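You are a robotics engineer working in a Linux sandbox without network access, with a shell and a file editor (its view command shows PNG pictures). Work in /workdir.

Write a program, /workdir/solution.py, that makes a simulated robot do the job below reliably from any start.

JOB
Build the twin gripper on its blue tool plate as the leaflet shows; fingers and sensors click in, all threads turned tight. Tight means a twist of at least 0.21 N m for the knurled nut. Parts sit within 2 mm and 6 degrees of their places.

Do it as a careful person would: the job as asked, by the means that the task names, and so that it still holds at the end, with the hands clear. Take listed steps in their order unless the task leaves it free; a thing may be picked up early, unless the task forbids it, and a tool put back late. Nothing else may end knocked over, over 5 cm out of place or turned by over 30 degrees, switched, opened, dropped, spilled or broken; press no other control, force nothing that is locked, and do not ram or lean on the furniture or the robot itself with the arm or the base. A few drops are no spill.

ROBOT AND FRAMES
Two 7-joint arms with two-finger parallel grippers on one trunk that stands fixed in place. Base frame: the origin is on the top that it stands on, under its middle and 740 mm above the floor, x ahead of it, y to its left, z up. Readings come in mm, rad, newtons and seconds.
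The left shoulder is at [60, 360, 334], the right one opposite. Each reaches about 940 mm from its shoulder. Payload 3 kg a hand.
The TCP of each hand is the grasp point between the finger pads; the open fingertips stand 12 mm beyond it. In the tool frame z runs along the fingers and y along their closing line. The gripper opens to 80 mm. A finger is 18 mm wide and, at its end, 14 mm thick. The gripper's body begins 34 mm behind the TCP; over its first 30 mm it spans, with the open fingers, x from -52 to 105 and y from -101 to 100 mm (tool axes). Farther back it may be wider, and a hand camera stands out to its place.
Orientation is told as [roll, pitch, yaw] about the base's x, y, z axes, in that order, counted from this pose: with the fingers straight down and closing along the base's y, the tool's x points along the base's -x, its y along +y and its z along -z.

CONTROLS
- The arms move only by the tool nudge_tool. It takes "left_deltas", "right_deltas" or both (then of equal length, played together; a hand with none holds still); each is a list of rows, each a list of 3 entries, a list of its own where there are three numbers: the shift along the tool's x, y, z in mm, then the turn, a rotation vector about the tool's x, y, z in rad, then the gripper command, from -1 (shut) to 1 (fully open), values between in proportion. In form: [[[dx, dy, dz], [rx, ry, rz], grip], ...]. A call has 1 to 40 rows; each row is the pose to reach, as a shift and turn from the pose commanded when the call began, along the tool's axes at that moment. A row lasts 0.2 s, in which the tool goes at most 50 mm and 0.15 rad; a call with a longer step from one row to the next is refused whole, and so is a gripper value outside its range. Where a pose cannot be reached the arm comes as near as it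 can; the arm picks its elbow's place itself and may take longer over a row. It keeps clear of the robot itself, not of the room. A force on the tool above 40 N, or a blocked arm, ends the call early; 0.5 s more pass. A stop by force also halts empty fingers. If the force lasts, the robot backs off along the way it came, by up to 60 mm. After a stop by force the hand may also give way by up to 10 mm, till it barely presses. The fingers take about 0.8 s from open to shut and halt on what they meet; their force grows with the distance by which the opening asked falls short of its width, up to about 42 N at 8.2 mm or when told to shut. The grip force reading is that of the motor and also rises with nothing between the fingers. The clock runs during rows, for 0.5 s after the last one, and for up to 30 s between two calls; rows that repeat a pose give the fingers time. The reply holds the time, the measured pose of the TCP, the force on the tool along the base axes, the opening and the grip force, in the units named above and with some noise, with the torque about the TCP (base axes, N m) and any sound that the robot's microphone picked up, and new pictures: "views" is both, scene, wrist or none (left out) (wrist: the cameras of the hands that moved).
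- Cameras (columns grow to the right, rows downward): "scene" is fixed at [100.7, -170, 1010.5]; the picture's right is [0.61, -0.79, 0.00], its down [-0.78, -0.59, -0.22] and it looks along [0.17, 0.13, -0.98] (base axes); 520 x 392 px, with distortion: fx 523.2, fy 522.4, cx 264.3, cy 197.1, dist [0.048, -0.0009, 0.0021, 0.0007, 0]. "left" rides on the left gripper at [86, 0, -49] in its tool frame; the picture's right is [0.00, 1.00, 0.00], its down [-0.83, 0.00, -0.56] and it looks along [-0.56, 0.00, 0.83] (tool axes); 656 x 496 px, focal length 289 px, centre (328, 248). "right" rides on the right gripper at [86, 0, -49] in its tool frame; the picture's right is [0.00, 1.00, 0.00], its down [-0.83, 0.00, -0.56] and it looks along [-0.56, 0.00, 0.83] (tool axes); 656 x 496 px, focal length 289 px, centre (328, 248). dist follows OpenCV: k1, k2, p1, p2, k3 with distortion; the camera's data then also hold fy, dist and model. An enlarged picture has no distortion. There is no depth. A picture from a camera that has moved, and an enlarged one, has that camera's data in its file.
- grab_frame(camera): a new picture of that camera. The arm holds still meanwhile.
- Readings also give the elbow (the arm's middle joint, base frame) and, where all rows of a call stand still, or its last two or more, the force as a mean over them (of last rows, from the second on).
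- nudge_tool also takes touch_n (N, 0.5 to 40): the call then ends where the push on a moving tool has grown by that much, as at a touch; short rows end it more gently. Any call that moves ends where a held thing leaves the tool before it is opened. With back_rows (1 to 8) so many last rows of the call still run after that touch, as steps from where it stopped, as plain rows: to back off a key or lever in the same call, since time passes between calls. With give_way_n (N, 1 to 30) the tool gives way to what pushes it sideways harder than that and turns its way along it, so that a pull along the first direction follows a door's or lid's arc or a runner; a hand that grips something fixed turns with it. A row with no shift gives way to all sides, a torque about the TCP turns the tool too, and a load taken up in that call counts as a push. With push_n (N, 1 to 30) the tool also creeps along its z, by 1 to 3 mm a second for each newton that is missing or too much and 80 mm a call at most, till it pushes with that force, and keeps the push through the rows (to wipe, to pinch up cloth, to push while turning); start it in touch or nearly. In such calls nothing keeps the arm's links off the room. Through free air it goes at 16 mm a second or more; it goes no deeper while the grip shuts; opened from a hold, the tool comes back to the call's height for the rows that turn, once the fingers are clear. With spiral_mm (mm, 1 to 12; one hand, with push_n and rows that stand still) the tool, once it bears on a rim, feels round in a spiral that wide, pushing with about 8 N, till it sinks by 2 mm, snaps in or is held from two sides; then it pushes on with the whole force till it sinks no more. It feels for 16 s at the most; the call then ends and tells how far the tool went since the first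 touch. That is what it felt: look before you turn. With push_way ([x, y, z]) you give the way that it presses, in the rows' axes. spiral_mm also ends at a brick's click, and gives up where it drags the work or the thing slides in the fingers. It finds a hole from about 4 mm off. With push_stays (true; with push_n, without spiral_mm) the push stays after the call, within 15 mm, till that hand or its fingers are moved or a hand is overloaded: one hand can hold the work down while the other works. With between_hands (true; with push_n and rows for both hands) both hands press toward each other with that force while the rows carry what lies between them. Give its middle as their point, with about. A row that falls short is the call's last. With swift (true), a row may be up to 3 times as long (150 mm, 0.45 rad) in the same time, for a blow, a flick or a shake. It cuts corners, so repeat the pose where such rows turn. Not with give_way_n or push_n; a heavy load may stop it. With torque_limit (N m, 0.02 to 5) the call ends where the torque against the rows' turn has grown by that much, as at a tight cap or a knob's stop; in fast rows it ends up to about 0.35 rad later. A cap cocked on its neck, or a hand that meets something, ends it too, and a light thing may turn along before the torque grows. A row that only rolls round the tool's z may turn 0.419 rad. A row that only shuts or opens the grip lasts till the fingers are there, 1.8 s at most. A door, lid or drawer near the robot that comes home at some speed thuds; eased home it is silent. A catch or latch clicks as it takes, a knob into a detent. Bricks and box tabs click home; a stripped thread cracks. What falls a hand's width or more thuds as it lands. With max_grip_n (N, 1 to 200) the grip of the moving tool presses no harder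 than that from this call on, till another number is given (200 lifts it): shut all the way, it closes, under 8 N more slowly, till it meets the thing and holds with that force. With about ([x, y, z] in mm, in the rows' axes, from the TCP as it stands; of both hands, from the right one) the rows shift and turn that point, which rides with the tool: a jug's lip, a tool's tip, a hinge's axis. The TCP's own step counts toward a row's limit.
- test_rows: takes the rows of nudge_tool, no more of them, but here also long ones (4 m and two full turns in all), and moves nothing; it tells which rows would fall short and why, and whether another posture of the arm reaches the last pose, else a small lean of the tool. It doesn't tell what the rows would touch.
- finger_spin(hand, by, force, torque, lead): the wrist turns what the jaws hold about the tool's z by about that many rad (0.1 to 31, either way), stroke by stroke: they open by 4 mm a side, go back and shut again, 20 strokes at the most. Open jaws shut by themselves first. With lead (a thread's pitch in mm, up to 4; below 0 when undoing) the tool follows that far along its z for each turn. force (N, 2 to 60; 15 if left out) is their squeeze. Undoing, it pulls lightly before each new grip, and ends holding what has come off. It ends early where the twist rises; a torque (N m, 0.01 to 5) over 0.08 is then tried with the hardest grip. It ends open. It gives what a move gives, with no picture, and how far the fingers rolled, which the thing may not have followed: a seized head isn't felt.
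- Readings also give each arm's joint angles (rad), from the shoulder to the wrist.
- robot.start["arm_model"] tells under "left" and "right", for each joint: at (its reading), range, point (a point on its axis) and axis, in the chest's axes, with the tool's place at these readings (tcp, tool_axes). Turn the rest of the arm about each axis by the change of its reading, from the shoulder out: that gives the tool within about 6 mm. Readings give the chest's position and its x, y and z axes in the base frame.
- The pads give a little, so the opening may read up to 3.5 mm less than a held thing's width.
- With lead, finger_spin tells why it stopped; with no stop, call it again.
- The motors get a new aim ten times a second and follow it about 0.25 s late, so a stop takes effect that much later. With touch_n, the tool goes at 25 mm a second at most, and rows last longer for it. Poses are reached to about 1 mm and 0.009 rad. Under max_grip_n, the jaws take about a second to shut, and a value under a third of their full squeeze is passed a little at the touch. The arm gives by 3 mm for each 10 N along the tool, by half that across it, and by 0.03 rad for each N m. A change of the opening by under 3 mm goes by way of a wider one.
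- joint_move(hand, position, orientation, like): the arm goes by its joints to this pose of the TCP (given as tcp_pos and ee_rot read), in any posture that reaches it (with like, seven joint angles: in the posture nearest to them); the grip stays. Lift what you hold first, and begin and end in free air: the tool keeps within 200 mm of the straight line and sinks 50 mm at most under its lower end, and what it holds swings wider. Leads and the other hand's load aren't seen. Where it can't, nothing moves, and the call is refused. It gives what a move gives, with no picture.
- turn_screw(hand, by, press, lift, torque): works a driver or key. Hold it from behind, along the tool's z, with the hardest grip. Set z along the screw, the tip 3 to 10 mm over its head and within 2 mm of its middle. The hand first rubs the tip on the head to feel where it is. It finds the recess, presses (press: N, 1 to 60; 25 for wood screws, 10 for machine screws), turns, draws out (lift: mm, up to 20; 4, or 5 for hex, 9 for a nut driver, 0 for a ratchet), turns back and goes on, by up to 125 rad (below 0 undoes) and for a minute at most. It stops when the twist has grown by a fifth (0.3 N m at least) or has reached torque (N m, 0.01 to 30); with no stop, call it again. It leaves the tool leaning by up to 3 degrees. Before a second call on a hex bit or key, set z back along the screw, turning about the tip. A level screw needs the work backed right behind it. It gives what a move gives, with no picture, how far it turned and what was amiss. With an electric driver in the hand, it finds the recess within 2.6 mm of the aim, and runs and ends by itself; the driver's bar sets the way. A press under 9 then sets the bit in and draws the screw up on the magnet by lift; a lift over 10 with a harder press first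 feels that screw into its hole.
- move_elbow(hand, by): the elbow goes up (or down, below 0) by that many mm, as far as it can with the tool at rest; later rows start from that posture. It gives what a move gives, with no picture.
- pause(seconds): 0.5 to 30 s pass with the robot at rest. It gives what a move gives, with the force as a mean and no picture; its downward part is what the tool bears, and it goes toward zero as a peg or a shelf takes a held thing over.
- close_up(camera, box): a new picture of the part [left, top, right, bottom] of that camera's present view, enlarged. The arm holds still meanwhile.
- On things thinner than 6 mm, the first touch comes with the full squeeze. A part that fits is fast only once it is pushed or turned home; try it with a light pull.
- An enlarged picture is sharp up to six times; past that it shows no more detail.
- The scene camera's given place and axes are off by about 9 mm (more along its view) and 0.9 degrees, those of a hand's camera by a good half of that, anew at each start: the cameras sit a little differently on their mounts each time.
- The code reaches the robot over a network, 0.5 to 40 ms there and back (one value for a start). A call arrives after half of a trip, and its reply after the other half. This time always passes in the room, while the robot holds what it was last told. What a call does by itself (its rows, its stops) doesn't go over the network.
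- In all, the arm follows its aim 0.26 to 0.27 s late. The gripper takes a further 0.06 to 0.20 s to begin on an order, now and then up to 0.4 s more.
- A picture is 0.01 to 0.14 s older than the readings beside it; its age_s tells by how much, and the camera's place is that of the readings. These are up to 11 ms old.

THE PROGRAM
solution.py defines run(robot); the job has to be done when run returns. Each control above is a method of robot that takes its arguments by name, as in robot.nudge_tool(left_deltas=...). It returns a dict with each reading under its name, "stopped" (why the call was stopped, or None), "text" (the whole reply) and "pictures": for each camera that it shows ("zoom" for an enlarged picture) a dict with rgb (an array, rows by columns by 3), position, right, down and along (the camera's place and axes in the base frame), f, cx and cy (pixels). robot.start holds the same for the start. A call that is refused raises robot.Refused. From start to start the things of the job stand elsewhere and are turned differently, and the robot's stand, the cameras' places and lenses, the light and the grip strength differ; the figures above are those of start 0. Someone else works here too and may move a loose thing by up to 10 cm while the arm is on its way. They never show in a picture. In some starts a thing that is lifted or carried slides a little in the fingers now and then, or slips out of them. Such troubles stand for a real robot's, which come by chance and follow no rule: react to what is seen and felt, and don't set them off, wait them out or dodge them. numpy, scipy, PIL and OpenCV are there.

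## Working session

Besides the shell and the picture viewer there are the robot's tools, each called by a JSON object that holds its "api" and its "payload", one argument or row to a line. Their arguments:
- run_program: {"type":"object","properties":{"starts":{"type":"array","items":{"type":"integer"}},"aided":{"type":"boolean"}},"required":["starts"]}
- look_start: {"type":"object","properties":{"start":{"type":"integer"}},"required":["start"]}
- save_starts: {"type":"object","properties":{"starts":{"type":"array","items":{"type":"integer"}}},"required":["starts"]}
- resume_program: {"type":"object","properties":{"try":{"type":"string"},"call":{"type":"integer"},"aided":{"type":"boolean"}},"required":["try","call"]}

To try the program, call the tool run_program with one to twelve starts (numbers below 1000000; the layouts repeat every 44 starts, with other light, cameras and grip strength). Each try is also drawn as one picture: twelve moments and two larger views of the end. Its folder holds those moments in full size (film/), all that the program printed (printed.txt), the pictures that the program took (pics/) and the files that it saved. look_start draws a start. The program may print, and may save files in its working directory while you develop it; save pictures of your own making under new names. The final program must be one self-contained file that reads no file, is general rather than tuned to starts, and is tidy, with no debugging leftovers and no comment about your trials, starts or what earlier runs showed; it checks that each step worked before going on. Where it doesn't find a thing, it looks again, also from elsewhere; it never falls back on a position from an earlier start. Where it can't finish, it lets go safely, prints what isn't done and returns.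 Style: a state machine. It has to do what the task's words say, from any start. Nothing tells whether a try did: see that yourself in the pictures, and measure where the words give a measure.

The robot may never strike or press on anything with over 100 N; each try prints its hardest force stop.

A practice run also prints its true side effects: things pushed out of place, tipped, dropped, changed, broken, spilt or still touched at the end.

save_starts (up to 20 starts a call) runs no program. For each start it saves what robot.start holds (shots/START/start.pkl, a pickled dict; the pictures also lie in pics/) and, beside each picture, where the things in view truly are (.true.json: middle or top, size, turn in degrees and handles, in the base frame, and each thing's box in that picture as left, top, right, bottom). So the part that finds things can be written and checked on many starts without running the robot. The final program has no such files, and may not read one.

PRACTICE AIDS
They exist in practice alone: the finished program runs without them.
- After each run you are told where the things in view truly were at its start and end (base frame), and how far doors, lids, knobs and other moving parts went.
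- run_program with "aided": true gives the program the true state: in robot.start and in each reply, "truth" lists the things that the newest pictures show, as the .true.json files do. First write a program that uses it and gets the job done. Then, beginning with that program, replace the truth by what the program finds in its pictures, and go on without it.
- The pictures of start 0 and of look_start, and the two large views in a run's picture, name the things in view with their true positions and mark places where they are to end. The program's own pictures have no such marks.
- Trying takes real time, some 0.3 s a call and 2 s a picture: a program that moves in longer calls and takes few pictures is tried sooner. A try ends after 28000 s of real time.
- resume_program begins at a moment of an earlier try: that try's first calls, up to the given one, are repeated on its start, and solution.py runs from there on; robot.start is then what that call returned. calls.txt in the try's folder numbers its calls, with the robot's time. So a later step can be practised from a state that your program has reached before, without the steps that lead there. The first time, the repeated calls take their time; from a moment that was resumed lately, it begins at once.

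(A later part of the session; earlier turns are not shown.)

```bash
cd /workdir; cat > tmp/lg.sh <<'E'
#!/bin/bash
# lg.sh RUN [tail]
grep -E "PLAN|!!|LOST|stock" /workdir/runs/$1/log.txt | sed -E 's/ q\[[^]]*\]//; s/ stroke 0//; s/   stock .*missing/   stock/; s/centring //g; s/gripper //g; s/knurled //g; s/sleeve //g; s/ finger//g; s/ +/ /g' | uniq -c | sed -E 's/^ +1 //; s/^ +//' | cut -c1-170 | tail -${2:-14}
E
chmod +x tmp/lg.sh; for s in 176 184 186 191 193; do echo "# $s"; tmp/lg.sh 031_start$s 12; done; echo "# 189"; tmp/lg.sh 031_start189 30
```

```text
# 176
PLAN left flat at [ 474. -212. 26.] up1.0 lean 0 w8 open 21 m0.49 -> the flat on the right m1.00 cpu 1
!! TESTDROP flat [ 410. -182. 161.]
!! deliver: the flat is not in thes
stock [] []
PLAN left flat at [123. -11. 26.] up1.0 lean 30 w16 open 29 m0.49 -> the flat on the right m1.00 cpu 1
PLAN right vee at [ 286. -416. 26.] up1.0 lean 45 w16 open 29 m0.31 -> the vee on the right m0.45 cpu 1
PLAN left flat at [ 347. -204. 8.] up0.0 lean 87 w0 open 0 m0.61 -> [ 412. -250.] m0.84 cpu 3
LOST flat [ 347. -203. 8.] true [384.0, -239.0, 8.0] tilt 90
stock [] []
PLAN left flat at [ 384. -240. 8.] up0.0 lean 98 w8 open 21 m0.13 -> [430. 266.] m1.00 cpu 10
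PLAN right flat at [430. 240. 8.] up0.0 lean 75 w8 open 21 m0.37 -> stand m0.32 cpu 6
PLAN left flat at [ 273. -267. 32.] up1.0 lean 0 w16 open 29 m0.87 -> the flat on the left m0.18 cpu 0
# 184
PLAN left body at [452. 245. 29.] up1.0 lean 0 w46 open 59 m0.88 -> the body on the right m0.95 cpu 1
PLAN left nut at [ 440. -182. 8.] up1.0 lean 0 w28 open 41 m0.17 -> the nut on the left m0.46 stroke 60 cpu 1
PLAN right nut at [305. 342. 8.] up1.0 lean 15 w28 open 41 m0.65 -> [242. 178.] m1.00 cpu 2
!! deliver: the nut is not in thes
stock [] []
stock ['nut'] [([266.0, 273.0, 14.0], 90), ([287.0, -15.0, 28.0], 0)]
stock [] []
stock ['nut'] [([266.0, 273.0, 14.0], 90), ([287.0, -15.0, 28.0], 0)]
stock [] []
2  stock ['nut'] [([266.0, 273.0, 14.0], 90), ([287.0, -15.0, 28.0], 0)]
stock [] []
3  stock ['nut'] [([266.0, 273.0, 14.0], 90), ([287.0, -15.0, 28.0], 0)]
# 186
PLAN left nut at [401. 73. 8.] up1.0 lean 0 w28 open 41 m1.00 -> the nut on the right m0.36 stroke 60 cpu 2
PLAN left body at [251. -36. 41.] up1.0 lean 0 w28 open 41 m0.44 -> the body on the right m0.45 cpu 8
PLAN left nut at [307. 125. 8.] up1.0 lean 0 w28 open 41 m0.75 -> the nut on the left m0.36 stroke 60 cpu 1
PLAN left sensor at [ 389. -110. 29.] up1.0 lean 0 w14 open 27 m1.00 -> the sensor on the right m0.63 cpu 3
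PLAN left sensor at [ 74. -130. 29.] up1.0 lean 30 w14 open 27 m0.26 -> the sensor on the left m0.32 cpu 6
PLAN left vee at [ 406. -308. 26.] up1.0 lean 0 w16 open 29 m1.00 -> the vee on the right m0.91 cpu 1
!! TESTDROP vee [279. -44. 178.]
!! deliver: the vee is not in thes
2  stock [] []
PLAN left flat at [421. 140. 26.] up1.0 lean 0 w16 open 29 m0.99 -> the flat on the right m0.91 cpu 1
PLAN right vee at [ 347. -169. 26.] up1.0 lean 0 w16 open 29 m0.58 -> the vee on the left m0.64 cpu 1
PLAN left flat at [ 152. -165. 26.] up1.0 lean 0 w16 open 29 m0.52 -> the flat on the left m0.32 cpu 1
# 191
== take_stock call 44 t=62 real=59 cpu=4
stock [] []
PLAN left bush at [ 273. -101. 10.] up1.0 lean 0 w12 open 25 m0.58 -> the bush on the left m0.42 cpu 9
!! TESTDROP bush [287. -87. 101.]
!! deliver: the bush is not in thes
stock [] []
PLAN left bush at [ 221. -165. 10.] up1.0 lean 0 w12 open 25 m0.44 -> the bush on the left m0.42 cpu 1
PLAN right bush at [ 326. -115. 6.] up0.0 lean 68 w12 open 25 m0.24 -> [ 480. -360.] m0.62 cpu 3
!! deliver: stopped (right hand): the held thing left the tool; the commanded pose is now the measured one
7  stock ['bush'] [([581.0, 414.0, 6.0], 90), ([362.0, 9.0, 13.0], 0)]
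# 193
== take_stock call 43 t=62 real=59 cpu=4
stock [] []
3  stock ['bush'] [([244.0, 6.0, 10.0], 0), ([441.0, 205.0, 10.0], 0)]
stock [] []
4  stock ['bush'] [([244.0, 6.0, 10.0], 0), ([441.0, 205.0, 10.0], 0)]
# 189
!! calibrate: stopped (right hand): the arm was blocked; the commanded pose is now the measured one
29  !! calibrate: stopped (right hand): the arm was blocked (upper arm on something outside); the commanded pose is now the measured one
== take_stock call 1110 t=1649 real=1542 cpu=78
stock [] []
PLAN left bush at [357. -61. 10.] up1.0 lean 0 w12 open 25 m0.58 -> the bush on the left m0.42 cpu 7
PLAN right bush at [138. 141. 10.] up1.0 lean 15 w12 open 25 m0.69 -> [356. -28.] m1.00 cpu 7
PLAN left bush at [355. -29. 10.] up1.0 lean 15 w12 open 25 m0.37 -> the bush on the right m0.39 cpu 2
PLAN left body at [469. 95. 29.] up1.0 lean 0 w28 open 41 m0.97 -> the body on the left m0.49 cpu 2
!! TESTDROP body [ 209. -158. 126.]
!! deliver: the body is not in thes
2  stock [] []
PLAN left body at [174. 76. 29.] up1.0 lean 0 w28 open 41 m0.56 -> the body on the left m0.75 cpu 2
PLAN left body at [222. -96. 25.] up-0.0 lean 93 w0 open 0 m1.00 -> [246. -84.] m1.00 cpu 158
LOST body [222. -95. 25.] true [230.0, -76.0, 23.0] tilt 90
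stock [] []
PLAN right body at [229. -76. 23.] up0.0 lean 76 w0 open 0 m0.97 -> [254. -65.] m1.00 cpu 161
LOST body [230. -77. 23.] true [240.0, -53.0, 23.0] tilt 90
stock [] []
```

```bash
cd /workdir; wc -l src/*.py; ls; ls runs 2>/dev/null | tail -5
```

```text
    88 src/a_head.py
   228 src/b_shapes.py
   191 src/c_vision.py
   184 src/d_space.py
   257 src/e_arm.py
   128 src/f_search.py
   261 src/g_scene.py
   446 src/h_plan.py
   541 src/i_build.py
  2324 total
build.py
dev_log.py
dev_record.py
exp24.py
exp25.py
exp27.py
exp30.py
exp_drop.py
exp_nut.py
exp_run.py
exp_set.py
exp_survey.py
mkexp.py
pics
runs
shots
solution.py
src
start0
tmp
031_start187
031_start189
031_start191
031_start193
031_start194
```

```bash
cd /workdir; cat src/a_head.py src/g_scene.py
```

```text
"""Builds the twin gripper on its tool plate.

The hand cameras survey the mat and are calibrated on the plate. A state machine then fetches
one part after the other, fits it by sight and touch, and checks it before it goes on.
Lengths are in mm, angles in rad, and a pose is a 4 x 4 matrix in the base frame.
"""
import contextlib
import functools
import itertools
from dataclasses import dataclass

import cv2
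import numpy as np
from scipy import ndimage
from scipy.sparse import csgraph
from scipy.spatial.transform import Rotation


# ---------------------------------------------------------------- poses

X, Y, Z = np.eye(3)
NO_POINTS = np.zeros((0, 3))
DOWN = np.diag([-1.0, 1.0, -1.0, 1.0])  # the tool with its fingers straight down


def shift(x=0.0, y=0.0, z=0.0):
    pose = np.eye(4)
    pose[:3, 3] = x, y, z
    return pose


def turn(vector):
    pose = np.eye(4)
    pose[:3, :3] = cv2.Rodrigues(np.array(vector, float))[0]
    return pose


def turned(point, angle):
    """The pose that turns things about the vertical through a point."""
    return shift(*point) @ turn(angle * Z) @ shift(*-point)


def twist(six):
    """The pose made of a shift and a rotation vector."""
    return shift(*six[:3]) @ turn(six[3:])


def untwist(pose):
    return np.r_[pose[:3, 3], Rotation.from_matrix(pose[:3, :3]).as_rotvec()]


def inverse(pose):
    return np.linalg.inv(pose)


def carry(pose, points):
    """Points given in a frame, in the frame that holds its pose (or each of its poses)."""
    return np.asarray(points) @ np.swapaxes(pose[..., :3, :3], -1, -2) + pose[..., None, :3, 3]


def cross(a, b):
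    return a[..., [1, 2, 0]] * b[..., [2, 0, 1]] - a[..., [2, 0, 1]] * b[..., [1, 2, 0]]


def unit(vectors):
    return vectors / np.maximum(np.linalg.norm(vectors, axis=-1, keepdims=True), 1e-9)


def distance(a, b):
    """How far two poses are apart, seen from above."""
    return float(np.linalg.norm(a[:2, 3] - b[:2, 3]))


def spread(low, high, step):
    """Evenly spaced values from low to high, at most a step apart."""
    return np.linspace(low, high, int(np.ceil(abs(high - low) / step)) + 1)


def circle(count):
    return np.arange(count) * 2 * np.pi / count


class Trouble(Exception):
    """A step did not go as planned."""


class NoWay(Trouble):
    """An arm cannot get to where it should go."""


# ---------------------------------------------------------------- what is on the table

@dataclass(eq=False)
class Slot:
    """Where one part belongs."""
    step: int       # in the leaflet
    kind: Kind
    place: tuple    # of the seated part, in the plate's frame
    depth: float    # how far the part goes in after it reaches the rim
    started: bool = False  # a part is in it, but not known to be home
    filled: bool = False
    twists: int = 0        # how often its nut has been turned hard

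    def __str__(self):
        return f'the {self.kind.name} on the {"left" if self.place[0] < 0 else "right"}'


def leaflet():
    """The parts in the leaflet's order; the plate's label is at -y."""
    return [Slot(step, kind, (52 * side + x, y, z), depth)
            for step, kind, (x, y, z), depth in (
                (2, BUSH, (0, 12, 3), 9), (3, BODY, (0, 12, 12), 15), (4, NUT, (0, -42, 20), 7),
                (5, SENSOR, (0, 47, 4), 8), (6, VEE, (-12.5, 12, 61), 9), (6, FLAT, (12.5, 12, 61), 9))
            for side in SIDES]


class Scene:
    """The plate with what is fitted to it, the loose parts and the fixtures."""
    AREA = (20, -880), (620, 460)
    ANY_WAY = (3, 3, 5, 0.15, 0.15, 0.15), (5, 3, 2, 1.2, 1)  # the freedom and the reaches of a fit that may lift and tip

    def __init__(self):
        self.slots = leaflet()
        self.plate = None
        self.loose, self.stands = [], []
        self.fixtures = self.headroom()
        self.open_mat = None
        self.doubt = None         # a place where things are not as expected
        self.mishaps = []         # the places where a part could not be taken
        self.dragged = np.eye(4)  # how far the robot has moved the plate, in the plate's own frame

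    @staticmethod
    def headroom(*edge):
        """A relief that covers anything which may stand on the table."""
        relief = Relief.of_room(*edge)
        x, _ = Relief.places()
        np.maximum(relief.heights, np.where(x > 40, np.clip(1.75 * (x - 470), 125, 270), Relief.NOTHING),
                   out=relief.heights)
        return relief

    @property
    def things(self):
        return [self.plate] * bool(self.plate) + self.loose + self.stands

    def others(self, thing):
        return [other for other in self.things if other is not thing]

    def relief(self, *without):
        relief = Relief(self.fixtures.heights)
        for thing in self.things:
            if thing not in without:
                relief.add(thing.points)
        for slot in self.slots:
            if slot.started and slot not in without:
                relief.add(carry(shift(z=slot.depth) @ self.seat(slot), slot.kind.points))
        return relief

    def cover(self, height=60):
        """The relief with all of the table taken as filled to a height, since things may have been moved."""
        return Relief(np.maximum(self.relief().heights, np.where(Relief.places()[0] > 40, height, Relief.NOTHING)))

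    def due(self):
        """The open slots of the leaflet's next step."""
        step = min((slot.step for slot in self.slots if not slot.filled), default=None)
        return [slot for slot in self.slots if slot.step == step and not slot.filled]

    def seat(self, slot):
        return self.plate.pose @ shift(*slot.place)

    @contextlib.contextmanager
    def plate_at(self, pose):
        """Supposes for a while that the plate lay elsewhere."""
        before, self.plate.pose = self.plate.pose, pose
        yield
        self.plate.pose = before

    def mark(self, slot, filled):
        """Notes a slot's state; the plate's shape takes in the parts on it."""
        slot.filled, slot.started = filled, False
        shapes = [shape.moved(np.array(slot.place)) for slot in self.slots if slot.filled for shape in slot.kind.shapes]
        self.plate.kind = Kind(PLATE.name, PLATE.shapes + shapes, step=PLATE.step)

    def missing(self, kind):
        """How many parts of a kind are still needed but not known."""
        return (sum(slot.kind is kind and not (slot.filled or slot.started) for slot in self.slots)
                - sum(thing.kind is kind for thing in self.loose))

    def rough_plate(self, views):
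        """The largest blue patch on the table as a pose, or None."""
        volume = Volume(views, *self.AREA)
        blue = ndimage.binary_opening(volume.paint('blue', 12) > 0.4, np.ones((7, 7)))
        labels, count = ndimage.label(ndimage.binary_fill_holes(blue))
        sizes = np.bincount(labels[labels > 0], minlength=count + 1)
        if sizes.max() * Relief.CELL ** 2 < 9000:
            return None
        middle, size, angle = cv2.minAreaRect(volume.places[labels == sizes.argmax()].astype(np.float32))
        return shift(*middle) @ turn(np.radians(angle + 90 * (size[0] < size[1])) * Z)

    def calibrate(self, arm, views, rough):
        """Finds how a hand's camera sits on its mount, and the plate with it; tells whether that worked."""
        results = []
        for start in (rough, rough @ turn(np.pi * Z)):
            def plate(numbers):
                return start @ twist([*numbers[6:8], 0, 0, 0, numbers[8]])

            def as_seen(numbers, view):
                return view.pose @ inverse(twist(numbers[:6])) @ inverse(view.pose) @ plate(numbers)

            arm.mount = np.eye(4)
            numbers = fit(PLATE, views, as_seen, [6, 6, 12, 0.015, 0.015, 0.015, 8, 8, 0.06],
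                          [18, 14, 10, 8, 5, 3, 2, 1.2, 1, 1])
            arm.mount = twist(numbers[:6])
            results.append((Thing(PLATE, plate(numbers), rate(PLATE, plate(numbers), views) or 0.0), arm.mount))
        best, arm.mount = max(results, key=lambda result: result[0].rating)
        if best.rating > FOUND:
            self.plate = best
        return best.rating > FOUND

    def find_stands(self, volume):
        for kind in (FINGER_STAND, SENSOR_STAND):
            found = [refine(guess, volume.views, self.things) for guess in volume.candidates(kind, kind.rests[0], 4)]
            found = [stand for stand in found if stand.rating > FOUND
                     and all(stand.overlap(thing) < 0.2 for thing in self.things)]
            self.stands += sorted(found, key=lambda stand: -stand.rating)[:1]

    def in_hole(self, kind, seat, depth, views):
        """The part that may be in a hole, at the height at which it fits the pictures best."""
        return max((refine(Thing(kind, shift(z=height) @ seat), views, self.things,
                           (0.1, 0.1, 3, 0, 0, 0), (3, 2, 1, 0.7)) for height in spread(0, depth, 4)),
                   key=lambda thing: thing.rating)

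    def search(self, volume, kinds=PARTS):
        """Looks for the missing parts in their slots, plainly on the table, then in any pose; returns the loose ones."""
        for slot in self.due():
            if self.missing(slot.kind) > 0 and not slot.started:
                slot.started = self.in_hole(slot.kind, self.seat(slot), slot.depth, volume.views).rating > 0.65
        found, known = [], len(self.loose)
        for finds, least in ((self.plain_finds, PLAIN), (self.finds_on_plate, PLAIN), (self.odd_finds, FOUND - 0.05)):
            found += [thing for kind in kinds if self.missing(kind) > 0 for thing in finds(kind, volume)]
            for thing in sorted(found, key=lambda thing: -thing.rating):
                if thing.rating > least and self.missing(thing.kind) > 0 and self.has_room(thing):
                    self.loose.append(thing)
        return self.loose[known:]

    def plain_finds(self, kind, volume, level=0.0):
        """What looks like such a part lying flat at a level, or a little raised if that fits clearly better."""
        guesses = [guess for rest in kind.rests for guess in volume.candidates(kind, shift(z=level) @ rest, 4)]
        for guess in filter(self.has_room, guesses):
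            flat = refine(guess, volume.views, self.things)
            if flat.rating > FOUND:
                raised = refine(flat, volume.views, self.things, *self.ANY_WAY)
                yield raised if raised.rating > flat.rating + 0.04 and raised.points[:, 2].min() > -1.5 else flat

    def finds_on_plate(self, kind, volume):
        middle, to_plate = self.plate.pose[:2, 3], inverse(self.plate.pose)
        return [thing for thing in self.plain_finds(kind, Volume(volume.views, middle - 110, middle + 110), 12)
                if PLATE.holds(carry(to_plate, [thing.middle * (1, 1, 0)]), 1)[0]]

    def odd_finds(self, kind, volume):
        """What looks like such a part leaning on something or lying on top of it."""
        relief, tried = self.relief(), []
        parts = self.loose + [Thing(slot.kind, self.seat(slot)) for slot in self.slots if slot.filled or slot.started]
        alike = [part for part in parts if part.kind is kind or (kind is BUSH and part.kind in CLICKING)]

        def possible(thing):
            """Whether it rests on something, and is more than the image of a known part behind it."""
            lowest, middle = thing.points[:, 2].min(), thing.middle
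            return (self.has_room(thing) and lowest > -4 and min(lowest, relief.clearance(thing.points, (14,))) < 10
                    and sum(view.sees([middle])[0] * (1 if view.sees(2 * middle[None] - view.eye, alike)[0] else -1)
                            for view in volume.views) > 0)

        def likeliest(things):
            return filter(possible, sorted(things, key=lambda thing: -thing.rating))

        hints = likeliest(guess for height in (0, 10, 20, 36, 70)[:5 if kind in CLICKING else 3] for rest in kind.rests
                          for guess in volume.candidates(kind, shift(z=height) @ rest, 6))
        hints = (hint for hint in hints if all(np.linalg.norm((hint.middle - old) * (1, 1, 0.3)) > 15 for old in tried))
        for hint in itertools.islice(hints, 3):
            tried.append(hint.middle)
            near = Volume(volume.views, hint.middle[:2] - kind.radius - 16, hint.middle[:2] + kind.radius + 16)
            guesses = likeliest(guess for attitude in kind.attitudes for rise in (-7, 0, 7)
                                for guess in near.candidates(kind, shift(z=hint.middle[2] + rise) @ attitude, 1))
            for thing in likeliest(refine(guess, volume.views, self.things, *self.ANY_WAY)
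                                   for guess in itertools.islice(guesses, 14)):
                yield Thing(kind, thing.pose, thing.rating - 0.02)  # so free a fit is flattered
                if thing.rating > PLAIN and self.missing(kind) == 1:
                    return

    def track(self, views, focus=None, held=()):
        """Checks the things in view; fits the one in focus anew, and forgets those that are gone."""
        for thing in [thing for thing in self.things if thing is focus or thing not in self.stands]:
            others = self.others(thing) + list(held)
            corners, share = carry(thing.pose, thing.kind.coarse), 0.6 if thing in self.loose else 0.1
            near = [view for view in views if view.scale(thing.middle) > 0.7 and view.sees(corners, others).mean() > share]
            rating = rate(thing.kind, thing.pose, near, others) if near else None
            enough = np.clip(thing.rating - 0.12, FOUND - 0.12, FOUND) if thing in self.loose else FOUND
            if rating is None or (thing is not focus and rating > enough):
                continue
            seen = refine(thing, near, others)
            if seen.rating < PLAIN:
                wider = refine(thing, near, others, (8, 8, 0, 0, 0, 0.2), (12, 8, 5, 3, 2, 1.2, 1))
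                seen = wider if wider.rating > seen.rating + 0.03 else seen
            if seen.rating > enough:
                thing.pose, thing.rating = seen.pose, seen.rating
            elif thing not in self.stands and (thing is focus or seen.rating < enough - 0.15):
                self.lose(thing)

    def lose(self, thing):
        self.doubt = thing.middle
        if thing is self.plate:
            self.plate.rating = 0.0
        elif thing in self.loose:
            self.loose.remove(thing)

    def find_plate(self, volume):
        """Looks for the plate after it has been moved."""
        found = [refine(Thing(guess.kind, pose), volume.views, (), (6, 6, 0, 0, 0, 0.08), (10, 6, 3, 2, 1.2, 1))
                 for guess in volume.candidates(self.plate.kind, np.eye(4), 3)
                 for pose in (guess.pose, guess.pose @ turn(np.pi * Z))]
        for seen in found:
            if seen.rating > max(FOUND, self.plate.rating):
                self.plate.pose, self.plate.rating = seen.pose, seen.rating

    def has_room(self, thing):
        """Whether a thing can be there; it may stick in one of the plate's holes."""
        in_the_open = self.open_mat is None or self.open_mat[Relief.cells(thing.middle)]
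        return in_the_open and all(thing.overlap(other) < (0.45 if other is self.plate and thing.kind is BUSH else 0.2)
                                   for other in self.things)

    def map_fixtures(self, volume):
        """Takes what is neither mat nor a known thing for a fixture: in front a leaflet, else nearly as tall as long."""
        x, y = np.moveaxis(volume.places, -1, 0)
        mat = volume.paint('mat', 0)
        known = Relief()
        for thing in self.things:
            known.add(thing.points)
        edge = y[ndimage.binary_opening(mat > 0.5, np.ones((9, 9)))].min()
        on_table = y > edge
        unknown = (mat < 0.15) & on_table & (x > 150) & (known.widen(4)[volume.window] < 0)
        unknown = ndimage.binary_opening(np.pad(unknown, 11, 'edge'), np.ones((21, 21)))[11:-11, 11:-11]
        behind_front = Relief.CELL * np.cumsum(ndimage.maximum_filter1d(unknown & (x > 440), 21, axis=1), axis=0)
        patches = ndimage.label(unknown)[0]
        lengths = [0] + [Relief.CELL * max(patches[box].shape) for box in ndimage.find_objects(patches)]
        tops = np.clip(0.87 * np.take(lengths, patches), 73, 110)
        heights = np.where(unknown, np.where(x > 440, np.minimum(2 * behind_front + 8, 270), tops), Relief.NOTHING)
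        self.fixtures = self.headroom(edge)
        self.fixtures.heights[volume.window] = np.maximum(Relief.of_room(edge).heights[volume.window], heights)
        self.open_mat = np.zeros(Relief.SIZE, bool)
        self.open_mat[volume.window] = on_table & ~unknown
```

```bash
cd /workdir; cat src/f_search.py; sed -n 1,230p src/h_plan.py
```

```text
# ---------------------------------------------------------------- finding things

FOUND, PLAIN = 0.6, 0.74  # the ratings from which a thing counts as seen, and as plainly seen


@dataclass(eq=False)
class Thing:
    kind: Kind
    pose: np.ndarray
    rating: float = 0.0

    @property
    def middle(self):
        return carry(self.pose, [self.kind.middle])[0]

    @property
    def points(self):
        return carry(self.pose, self.kind.points)

    @property
    def plain(self):
        """Whether it was clearly seen, and stands or lies squarely on the table."""
        return self.rating > PLAIN and any(abs(self.pose[2] - rest[2]).max() < 0.01 for rest in self.kind.rests)

    def overlap(self, other):
        """The share of the smaller thing that is inside the larger one."""
        if np.linalg.norm(self.middle - other.middle) > self.kind.radius + other.kind.radius:
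            return 0.0
        small, large = sorted((self, other), key=lambda thing: thing.kind.radius)
        return large.kind.holds(carry(inverse(large.pose), small.points), 0.3).mean()


def rate(kind, pose, views, others=()):
    """How well the pictures bear out a thing at a pose: about 0.8 if it is there, None if it is hidden."""
    edges = np.concatenate([view.edge_support(kind, pose, others) for view in views])
    paints = np.concatenate([view.paint_support(kind, pose, others) for view in views])
    if len(edges) < 20 or len(paints) < 4:
        return None
    return float(np.sqrt(max(edges.mean(), 0) * paints.mean()))


def refine(thing, views, others=(), freedom=(3, 3, 0, 0, 0, 0.15), reaches=(3, 2, 1.2, 1)):
    """The thing shifted and turned about its middle, within the freedom, to fit the pictures."""
    middle = thing.middle
    free = np.flatnonzero(freedom)

    def model(numbers, _=None):
        six = np.zeros(6)
        six[free] = numbers
        return shift(*middle) @ twist(six) @ shift(*-middle) @ thing.pose

    views = [view for view in views if view.sees(carry(thing.pose, thing.kind.coarse)).any()]
    if not views:
        return Thing(thing.kind, thing.pose)
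    pose = model(fit(thing.kind, views, model, np.array(freedom)[free], reaches, others))
    return Thing(thing.kind, pose, rate(thing.kind, pose, views, others) or 0.0)


class Volume:
    """The mean of what several pictures show at each point of a grid above the table."""
    LEVEL = 4.0
    LEVELS = 33
    BORDER = 56  # cells
    FULL = 16    # the whole number that stands for one in the maps

    def __init__(self, views, low, high):
        first, last = (np.array(Relief.cells(np.array(corner))) for corner in (low, high))
        self.window = tuple(slice(a, b) for a, b in zip(first, last))
        self.places = np.dstack([place[self.window] for place in Relief.places()])
        self.shape = self.places.shape[:2]
        self.views, self.layers = views, {}

    def paint(self, name, height):
        inner = slice(self.BORDER, -self.BORDER)
        return self.layer(round(height / self.LEVEL))[PAINTS.index(name), inner, inner] / self.FULL

    def layer(self, level):
        if level not in self.layers:
            self.layers[level] = self.make_layer(level)
        return self.layers[level]

    def make_layer(self, level):
        """One map for each paint and two for the edges, with a blank border."""
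        points = np.dstack([self.places, np.full(self.shape, level * self.LEVEL)])
        total, count = np.zeros(self.shape + (len(PAINTS) + 2,), np.float32), np.zeros(self.shape, np.float32)
        for view in self.views:
            pixels = view.project(points)
            seen = cv2.erode(sample(view.free, pixels), np.ones((3, 3), np.uint8))
            paints, edges = sample(view.paints, pixels) / np.float32(255), edge_field(sample(view.tone, pixels), 0.35)
            total += np.dstack([paints, edges]) * seen[..., None]
            count += seen
        maps = np.moveaxis(np.rint(self.FULL * total / (count[..., None] + 0.2)), -1, 0).astype(np.int16)
        return np.pad(maps, ((0, 0), (self.BORDER,) * 2, (self.BORDER,) * 2))

    def gather(self, points, channels, weights):
        """For a thing at each place, the weighted sum of the maps at its samples."""
        cells = np.rint(points / (Relief.CELL, Relief.CELL, self.LEVEL)).astype(int)
        cells = np.clip(cells + (self.BORDER, self.BORDER, 0), 0, (2 * self.BORDER, 2 * self.BORDER, self.LEVELS - 1))
        total = np.zeros(self.shape, np.int16)
        for (i, j, level), channel, weight in zip(cells, channels, np.rint(self.FULL * weights).astype(np.int16)):
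            if weight:
                total += weight * self.layer(int(level))[channel, i:i + self.shape[0], j:j + self.shape[1]]
        return total / np.float32(self.FULL ** 2)

    def match(self, pose, edges, patches):
        """For each place how well a thing with these samples would fit there."""
        points, (dx, dy, _) = carry(pose, edges[:, :3]), pose[:3, :3] @ edges[:, 3:].T
        channels = np.repeat([len(PAINTS), len(PAINTS) + 1], len(edges))
        along = self.gather(np.vstack([points, points]), channels, np.r_[dx ** 2 - dy ** 2, -2 * dx * dy])
        painted = self.gather(carry(pose, patches[:, :3]), patches[:, 6].astype(int), np.ones(len(patches)))
        return np.maximum(along, 0) * painted / np.float32(len(edges) * len(patches))

    def candidates(self, kind, rest, count):
        """The likeliest poses for a thing that rests in the given way, by what shows of it from above."""
        upright = kind.rounded and abs(rest[2, 2]) > 0.99
        poses = [turn(yaw * Z) @ rest for yaw in circle(1 if upright else int(np.clip(kind.radius, 16, 60)) // 2 * 2)]
        eye = carry(inverse(rest), [3000 * Z])[0]
        edges, patches = kind.visible_edges(eye), kind.visible_patches(eye)
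        best, best_pose = np.zeros(self.shape, np.float32), np.zeros(self.shape, np.uint8)
        for number, pose in enumerate(poses):
            scores = self.match(pose, edges[::len(edges) // 90 + 1], patches[::len(patches) // 50 + 1])
            best_pose[scores > best] = number
            np.maximum(best, scores, out=best)
        peaks = np.argwhere((best == cv2.dilate(best, np.ones((7, 7), np.uint8))) & (best > 0.04))
        peaks = sorted(map(tuple, peaks), key=lambda peak: -best[peak])[:count]
        return [Thing(kind, shift(*self.places[peak]) @ poses[best_pose[peak]], np.sqrt(best[peak])) for peak in peaks]


# ---------------------------------------------------------------- planning

@dataclass(eq=False)
class Grasp:
    pose: np.ndarray  # of the tool, in the part's frame
    width: float
    merit: float

    @property
    def lean(self):
        """The angle between the fingers and the part's axis."""
        return np.arccos(np.clip(-self.pose[2, 2], -1, 1))


def finger_grips(side):
    return [((4 * side, 0, 31), Y, 16, 1.0), ((4 * side, 0, 44), Y, 16, 0.8), ((4 * side, 0, 42), X, 8, 0.6),
            ((2 * side, 0, 26.5), Z, 53, 0.5)]


GRIPS = {  # a point between the pads, their closing line, the part's width there and a merit
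    BUSH: [((0, 0, 15.5), X, 12, 1.0), ((0, 0, 9.5), Z, 19, 0.5)],
    BODY: [((0, 0, 34), Y, 28, 1.0), ((0, 0, 34), X, 46, 0.9), ((0, 0, 43), Y, 28, 0.3), ((0, 0, 43), X, 46, 0.3),
           ((0, 0, 29), Z, 58, 0.5)],
    NUT: [((0, 0, 13), X, 28, 1.0), ((0, 0, 9), X, 28, 0.3), ((0, 0, 8), Z, 16, 0.5)],
    SENSOR: [((0, 0, 42), X, 14, 1.0), ((0, 0, 50), X, 14, 0.8), ((0, 0, 29), Z, 58, 0.5)],
    VEE: finger_grips(1), FLAT: finger_grips(-1)}


@functools.cache
def grasps(kind):
    """The ways to hold a part, from all round each closing line and more or less deep in the fingers."""
    found = []
    for point, axis, width, merit in GRIPS[kind]:
        approach, count = (X, 1 if kind.rounded else 12) if axis is Z else (-Z, 48)
        depths = ((7, 1.0), (9.5, 0.7), (12, 0.4), (14.3, 0.2))[:2 if axis is Z and kind in FINGERS else 4]
        for sign, angle, (back, share) in itertools.product((1,) if kind.rounded and axis is X else SIDES, circle(count), depths):
            frame = np.eye(4)
            frame[:3, :3] = np.c_[cross(sign * axis, approach), sign * axis, approach]
            pose = shift(*point) @ frame @ turn(angle * Y) @ shift(z=-back)
            points = carry(inverse(pose), kind.points)
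            on_pads = points[(abs(points[:, 0]) < 8) & (abs(points[:, 2] - 2.5) < 8), 1]
            if (min((side * on_pads > width / 2 - 1).sum() for side in SIDES) > 3
                    and not any(box.holds(points, 3).any() for box in HAND)
                    and not any(box.holds(points).any() for box in finger_boxes(width + 0.5))):
                found.append(Grasp(pose, width, merit * share))
    return found


@functools.cache
def upright_grasps(kind):
    return [grasp for grasp in grasps(kind) if grasp.lean < 0.01]


def spins(kind, pose):
    """The poses that are the same as the given one for a part of this kind."""
    return [pose @ turn(angle * Z) for angle in circle(24 if kind.rounded else 1)]


def workable(tool, opening):
    """Whether the fingers close on the level and the hand stays off the table."""
    if abs(tool[2, 1]) > 0.12 or tool[2, 2] > -0.25:
        return False
    fingers, hand = (min((box.corners @ tool[2, :3]).min() for box in boxes) + tool[2, 3]
                     for boxes in (finger_boxes(opening), HAND))
    return fingers > 1.2 and hand > 4


def squared(pose, grasp, skew):
    """The pose into which a part turns as fingers shut on it that are level and skew by an angle."""
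    tool = pose @ grasp.pose
    middle = carry(tool, [7 * Z])[0]
    to_level = np.arcsin(np.clip(tool[2, 1], -0.45, 0.45)) * unit(cross(Z, tool[:3, 1]))
    return shift(*middle) @ turn(skew * Z) @ turn(to_level) @ shift(*-middle) @ pose


def letting_go(kind, rest, grasp, leeways=(0.0, 0.14, 0.27)):
    """How to leave a part resting as given: a pose of that rest and the tilt from which it settles into it, or None."""
    for leeway in (0.0,) if kind in CLICKING and rest is kind.rests[0] else leeways:
        for pose in spins(kind, rest)[::6]:
            tilted = turn(leeway * unit(cross(Z, (pose @ grasp.pose)[:3, 2]))) @ pose
            tilted[2, 3] -= carry(tilted, kind.coarse)[:, 2].min() * (leeway > 0)
            if workable(tilted @ grasp.pose, grasp.width + 13):
                return pose, inverse(pose) @ tilted
    return None


@dataclass(eq=False)
class Pick:
    thing: Thing
    arm: Arm
    grasp: Grasp
    pose: np.ndarray   # the thing's, as the grasp sees it
    opening: float
    hover: np.ndarray  # the arm's posture above it
    merit: float


@dataclass(eq=False)
class Place:
    pose: np.ndarray      # where the part is to be
    hover: np.ndarray
    merit: float
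    holder: Thing = None  # the plate or a stand; none for a place on the mat
    slot: Slot = None     # on the plate
    stroke: float = 0.0   # how far a nut can be turned there in one go
    askew: np.ndarray = None  # on the mat: how the part is held, in that pose's frame, when it is let go

    @property
    def depth(self):
        return self.slot.depth if self.slot else 9.0


NO_MOVE = 0.0, None, None  # a move is a merit, a pick and a place


class Planner:
    """Decides which part to take next, with which arm and grasp, and where to put it."""
    HOVER = 75.0   # how far above its work an arm begins
    RELEASE = 7.0  # how far the fingers open to let go
    GOOD = 0.05    # a merit with which no better way is sought
    CRAMPED = 0.12  # the merit of a slot under which the plate had better be moved

    def __init__(self, scene, arms):
        self.scene, self.arms = scene, arms

    def picks(self, thing, relief, choice, styles=((13, 0, 1.0), (8, 0, 0.7))):
        """The best way to take a thing for each arm and grasp, the best first.

        A style tells how much wider the fingers open, how far the thing turns as they shut, and a merit.
        """
        found, poses = {}, spins(thing.kind, thing.pose)
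        alone = Relief().add(thing.points)
        choice = [(grasp, pose) for grasp in choice for pose in poses[::1 if grasp.lean < 0.01 else 2]
                  if (pose @ grasp.pose)[2, 2] < -0.25 and abs((pose @ grasp.pose)[2, 1]) < (0.2 if thing.kind.rounded else 0.5)]
        for width, (gap, skew, share) in itertools.product({grip[2] for grip in GRIPS[thing.kind]}, styles):
            ways = [(grasp, squared(pose, grasp, skew)) for grasp, pose in choice if grasp.width == width]
            ways = [(grasp, pose) for grasp, pose in ways if width + gap <= 80 and workable(pose @ grasp.pose, width + gap)]
            tools = np.array([pose @ grasp.pose for grasp, pose in ways]).reshape(-1, 4, 4)
            clear = np.flatnonzero(alone.clearance(carry(tools, hand_points(width + max(gap, 13))), (2,)) > 1)
            for arm in self.arms:
                _, hovers, merits = arm.postures(tools[clear], relief, width + gap, self.HOVER)
                for i, hover, merit in zip(clear, hovers, merits):
                    grasp, pose = ways[i]
                    merit *= share * grasp.merit * tools[i, 2, 2] ** 2 * (1 - 0.02 * abs(hover[6] + 0.8))
                    if merit > (found[arm, grasp].merit if (arm, grasp) in found else 0):
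                        found[arm, grasp] = Pick(thing, arm, grasp, pose, width + gap, hover, merit)
        return sorted(found.values(), key=lambda pick: -pick.merit)

    def fitting(self, arm, grasp, slot, relief):
        """The best way to put a held part into its slot, or None."""
        plate, poses = self.scene.plate, np.array(spins(slot.kind, self.scene.seat(slot)))
        low, hovers, merits = arm.postures(poses @ grasp.pose, relief, grasp.width + self.RELEASE, self.HOVER)
        strokes = np.zeros(len(poses))
        if slot.kind is NUT:
            merits, strokes = self.strokes(low, merits)
        rim = np.add([slot.place], (0, 0, slot.depth + 2))
        eyes = carry(inverse(plate.pose), (poses @ grasp.pose @ CAMERA)[:, :3, 3])
        merits = np.array([0.4 * merit if merit and plate.kind.blocks(rim, eye)[0] else merit for merit, eye in zip(merits, eyes)])
        best = merits.argmax()
        return Place(poses[best], hovers[best], merits[best], plate, slot, strokes[best]) if merits[best] > 0 else None

    def lies_on(self, thing, slot):
        """Whether a loose thing is where a slot's part has to go."""
        points = carry(inverse(self.scene.seat(slot)), thing.points)
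        return any(slot.kind.holds(points - height * Z, 2.0).any() for height in (0, 15, 30))

    @staticmethod
    def strokes(postures, merits):
        """For each of a ring of postures the merit and the angle of a clockwise stroke from there."""
        pitch = 2 * np.pi / len(merits)
        joined = abs(postures - np.roll(postures, 1, axis=0)).max(1) < 1.5 * pitch
        least, best, angles = merits, np.zeros(len(merits)), np.zeros(len(merits))
        for steps in range(1, 7):
            least = np.where(np.roll(joined, steps - 1), np.minimum(least, np.roll(merits, steps)), 0)
            value = least * (steps / 6) ** 0.8
            better = (value > best) & (steps > 1)
            best[better], angles[better] = value[better], steps * pitch
        return best, angles

    @staticmethod
    def viewpoints(arm, target, relief, tilts, ranges):
        """Postures from which a hand's camera looks at a point: each with its merit, its yaw and its range."""
        ways = list(itertools.product(circle(12), tilts, ranges))
        cameras = [shift(*target) @ turn(yaw * Z) @ DOWN @ turn(-tilt * Y) @ turn(np.pi / 2 * Z) @ shift(z=-length)
                   for yaw, tilt, length in ways]
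        joints, _, merits = arm.postures(np.array(cameras) @ inverse(CAMERA), relief, round(arm.width))
        return [(merit, posture, yaw, length) for merit, posture, (yaw, _, length), camera in zip(merits, joints, ways, cameras)
                if merit > 0 and not behind_feet([target], camera[:3, 3])[0]]

    def spots(self, relief):
        """Free places on the mat, well apart, the roomiest first."""
        x, y = Relief.places()
        free = self.scene.open_mat & (relief.widen(4) < 0)
        room = Relief.CELL * ndimage.distance_transform_edt(free)
        room[(x < 150) | (x > 480) | (np.hypot(x - FOOT[0], abs(y) - FOOT[1]) < 200)] = 0
        spots = []
        while len(spots) < 12 and room.max() > 28:
            best = np.unravel_index(room.argmax(), room.shape)
            spots.append((x[best], y[best], room[best]))
            room[np.hypot(x - x[best], y - y[best]) < 80] = 0
        return spots

    def set_downs(self, arm, grasp, kind, rest, relief, spots):
        """The best ways to set a held part down, resting as given: one for each spot, and in the finger stand."""
        way = letting_go(kind, rest, grasp)
        if not way:
            return []
        pose, askew = way
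        extent = np.linalg.norm(carry(rest, kind.points)[:, :2], axis=1).max()
        wobbly = kind in FINGERS and rest is kind.rests[0]
        choices = [([shift(x, y) @ turn(yaw * Z) @ pose for yaw in circle(12)], None,
                    min(1.0, 0.6 + room / 150) * (0.1 if wobbly else 1.0))
                   for x, y, room in spots if room > extent + 12]
        for stand in self.scene.stands:
            if wobbly and stand.kind is FINGER_STAND:
                holes = [stand.pose @ shift(x, y, 7) for x, y in HOLES]
                holes = [hole for hole in holes if relief.widen(14)[Relief.cells(hole[:3, 3])] < 18]
                choices += [([hole @ turn(side * np.pi / 2 * Z) for hole in holes], stand, 1.0) for side in SIDES if holes]
        tools = np.reshape([pose for poses, _, _ in choices for pose in poses], (-1, 4, 4)) @ askew @ grasp.pose
        _, hovers, merits = arm.postures(tools, relief, grasp.width + 13, self.HOVER)
        places, first = [], 0
        for poses, holder, share in choices:
            best = merits[first:first + len(poses)].argmax()
            places.append(Place(poses[best], hovers[first + best], share * merits[first + best], holder, askew=askew))
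            first += len(poses)
        return [place for place in places if place.merit > 0]

    def direct(self, thing, slots, relief):
```

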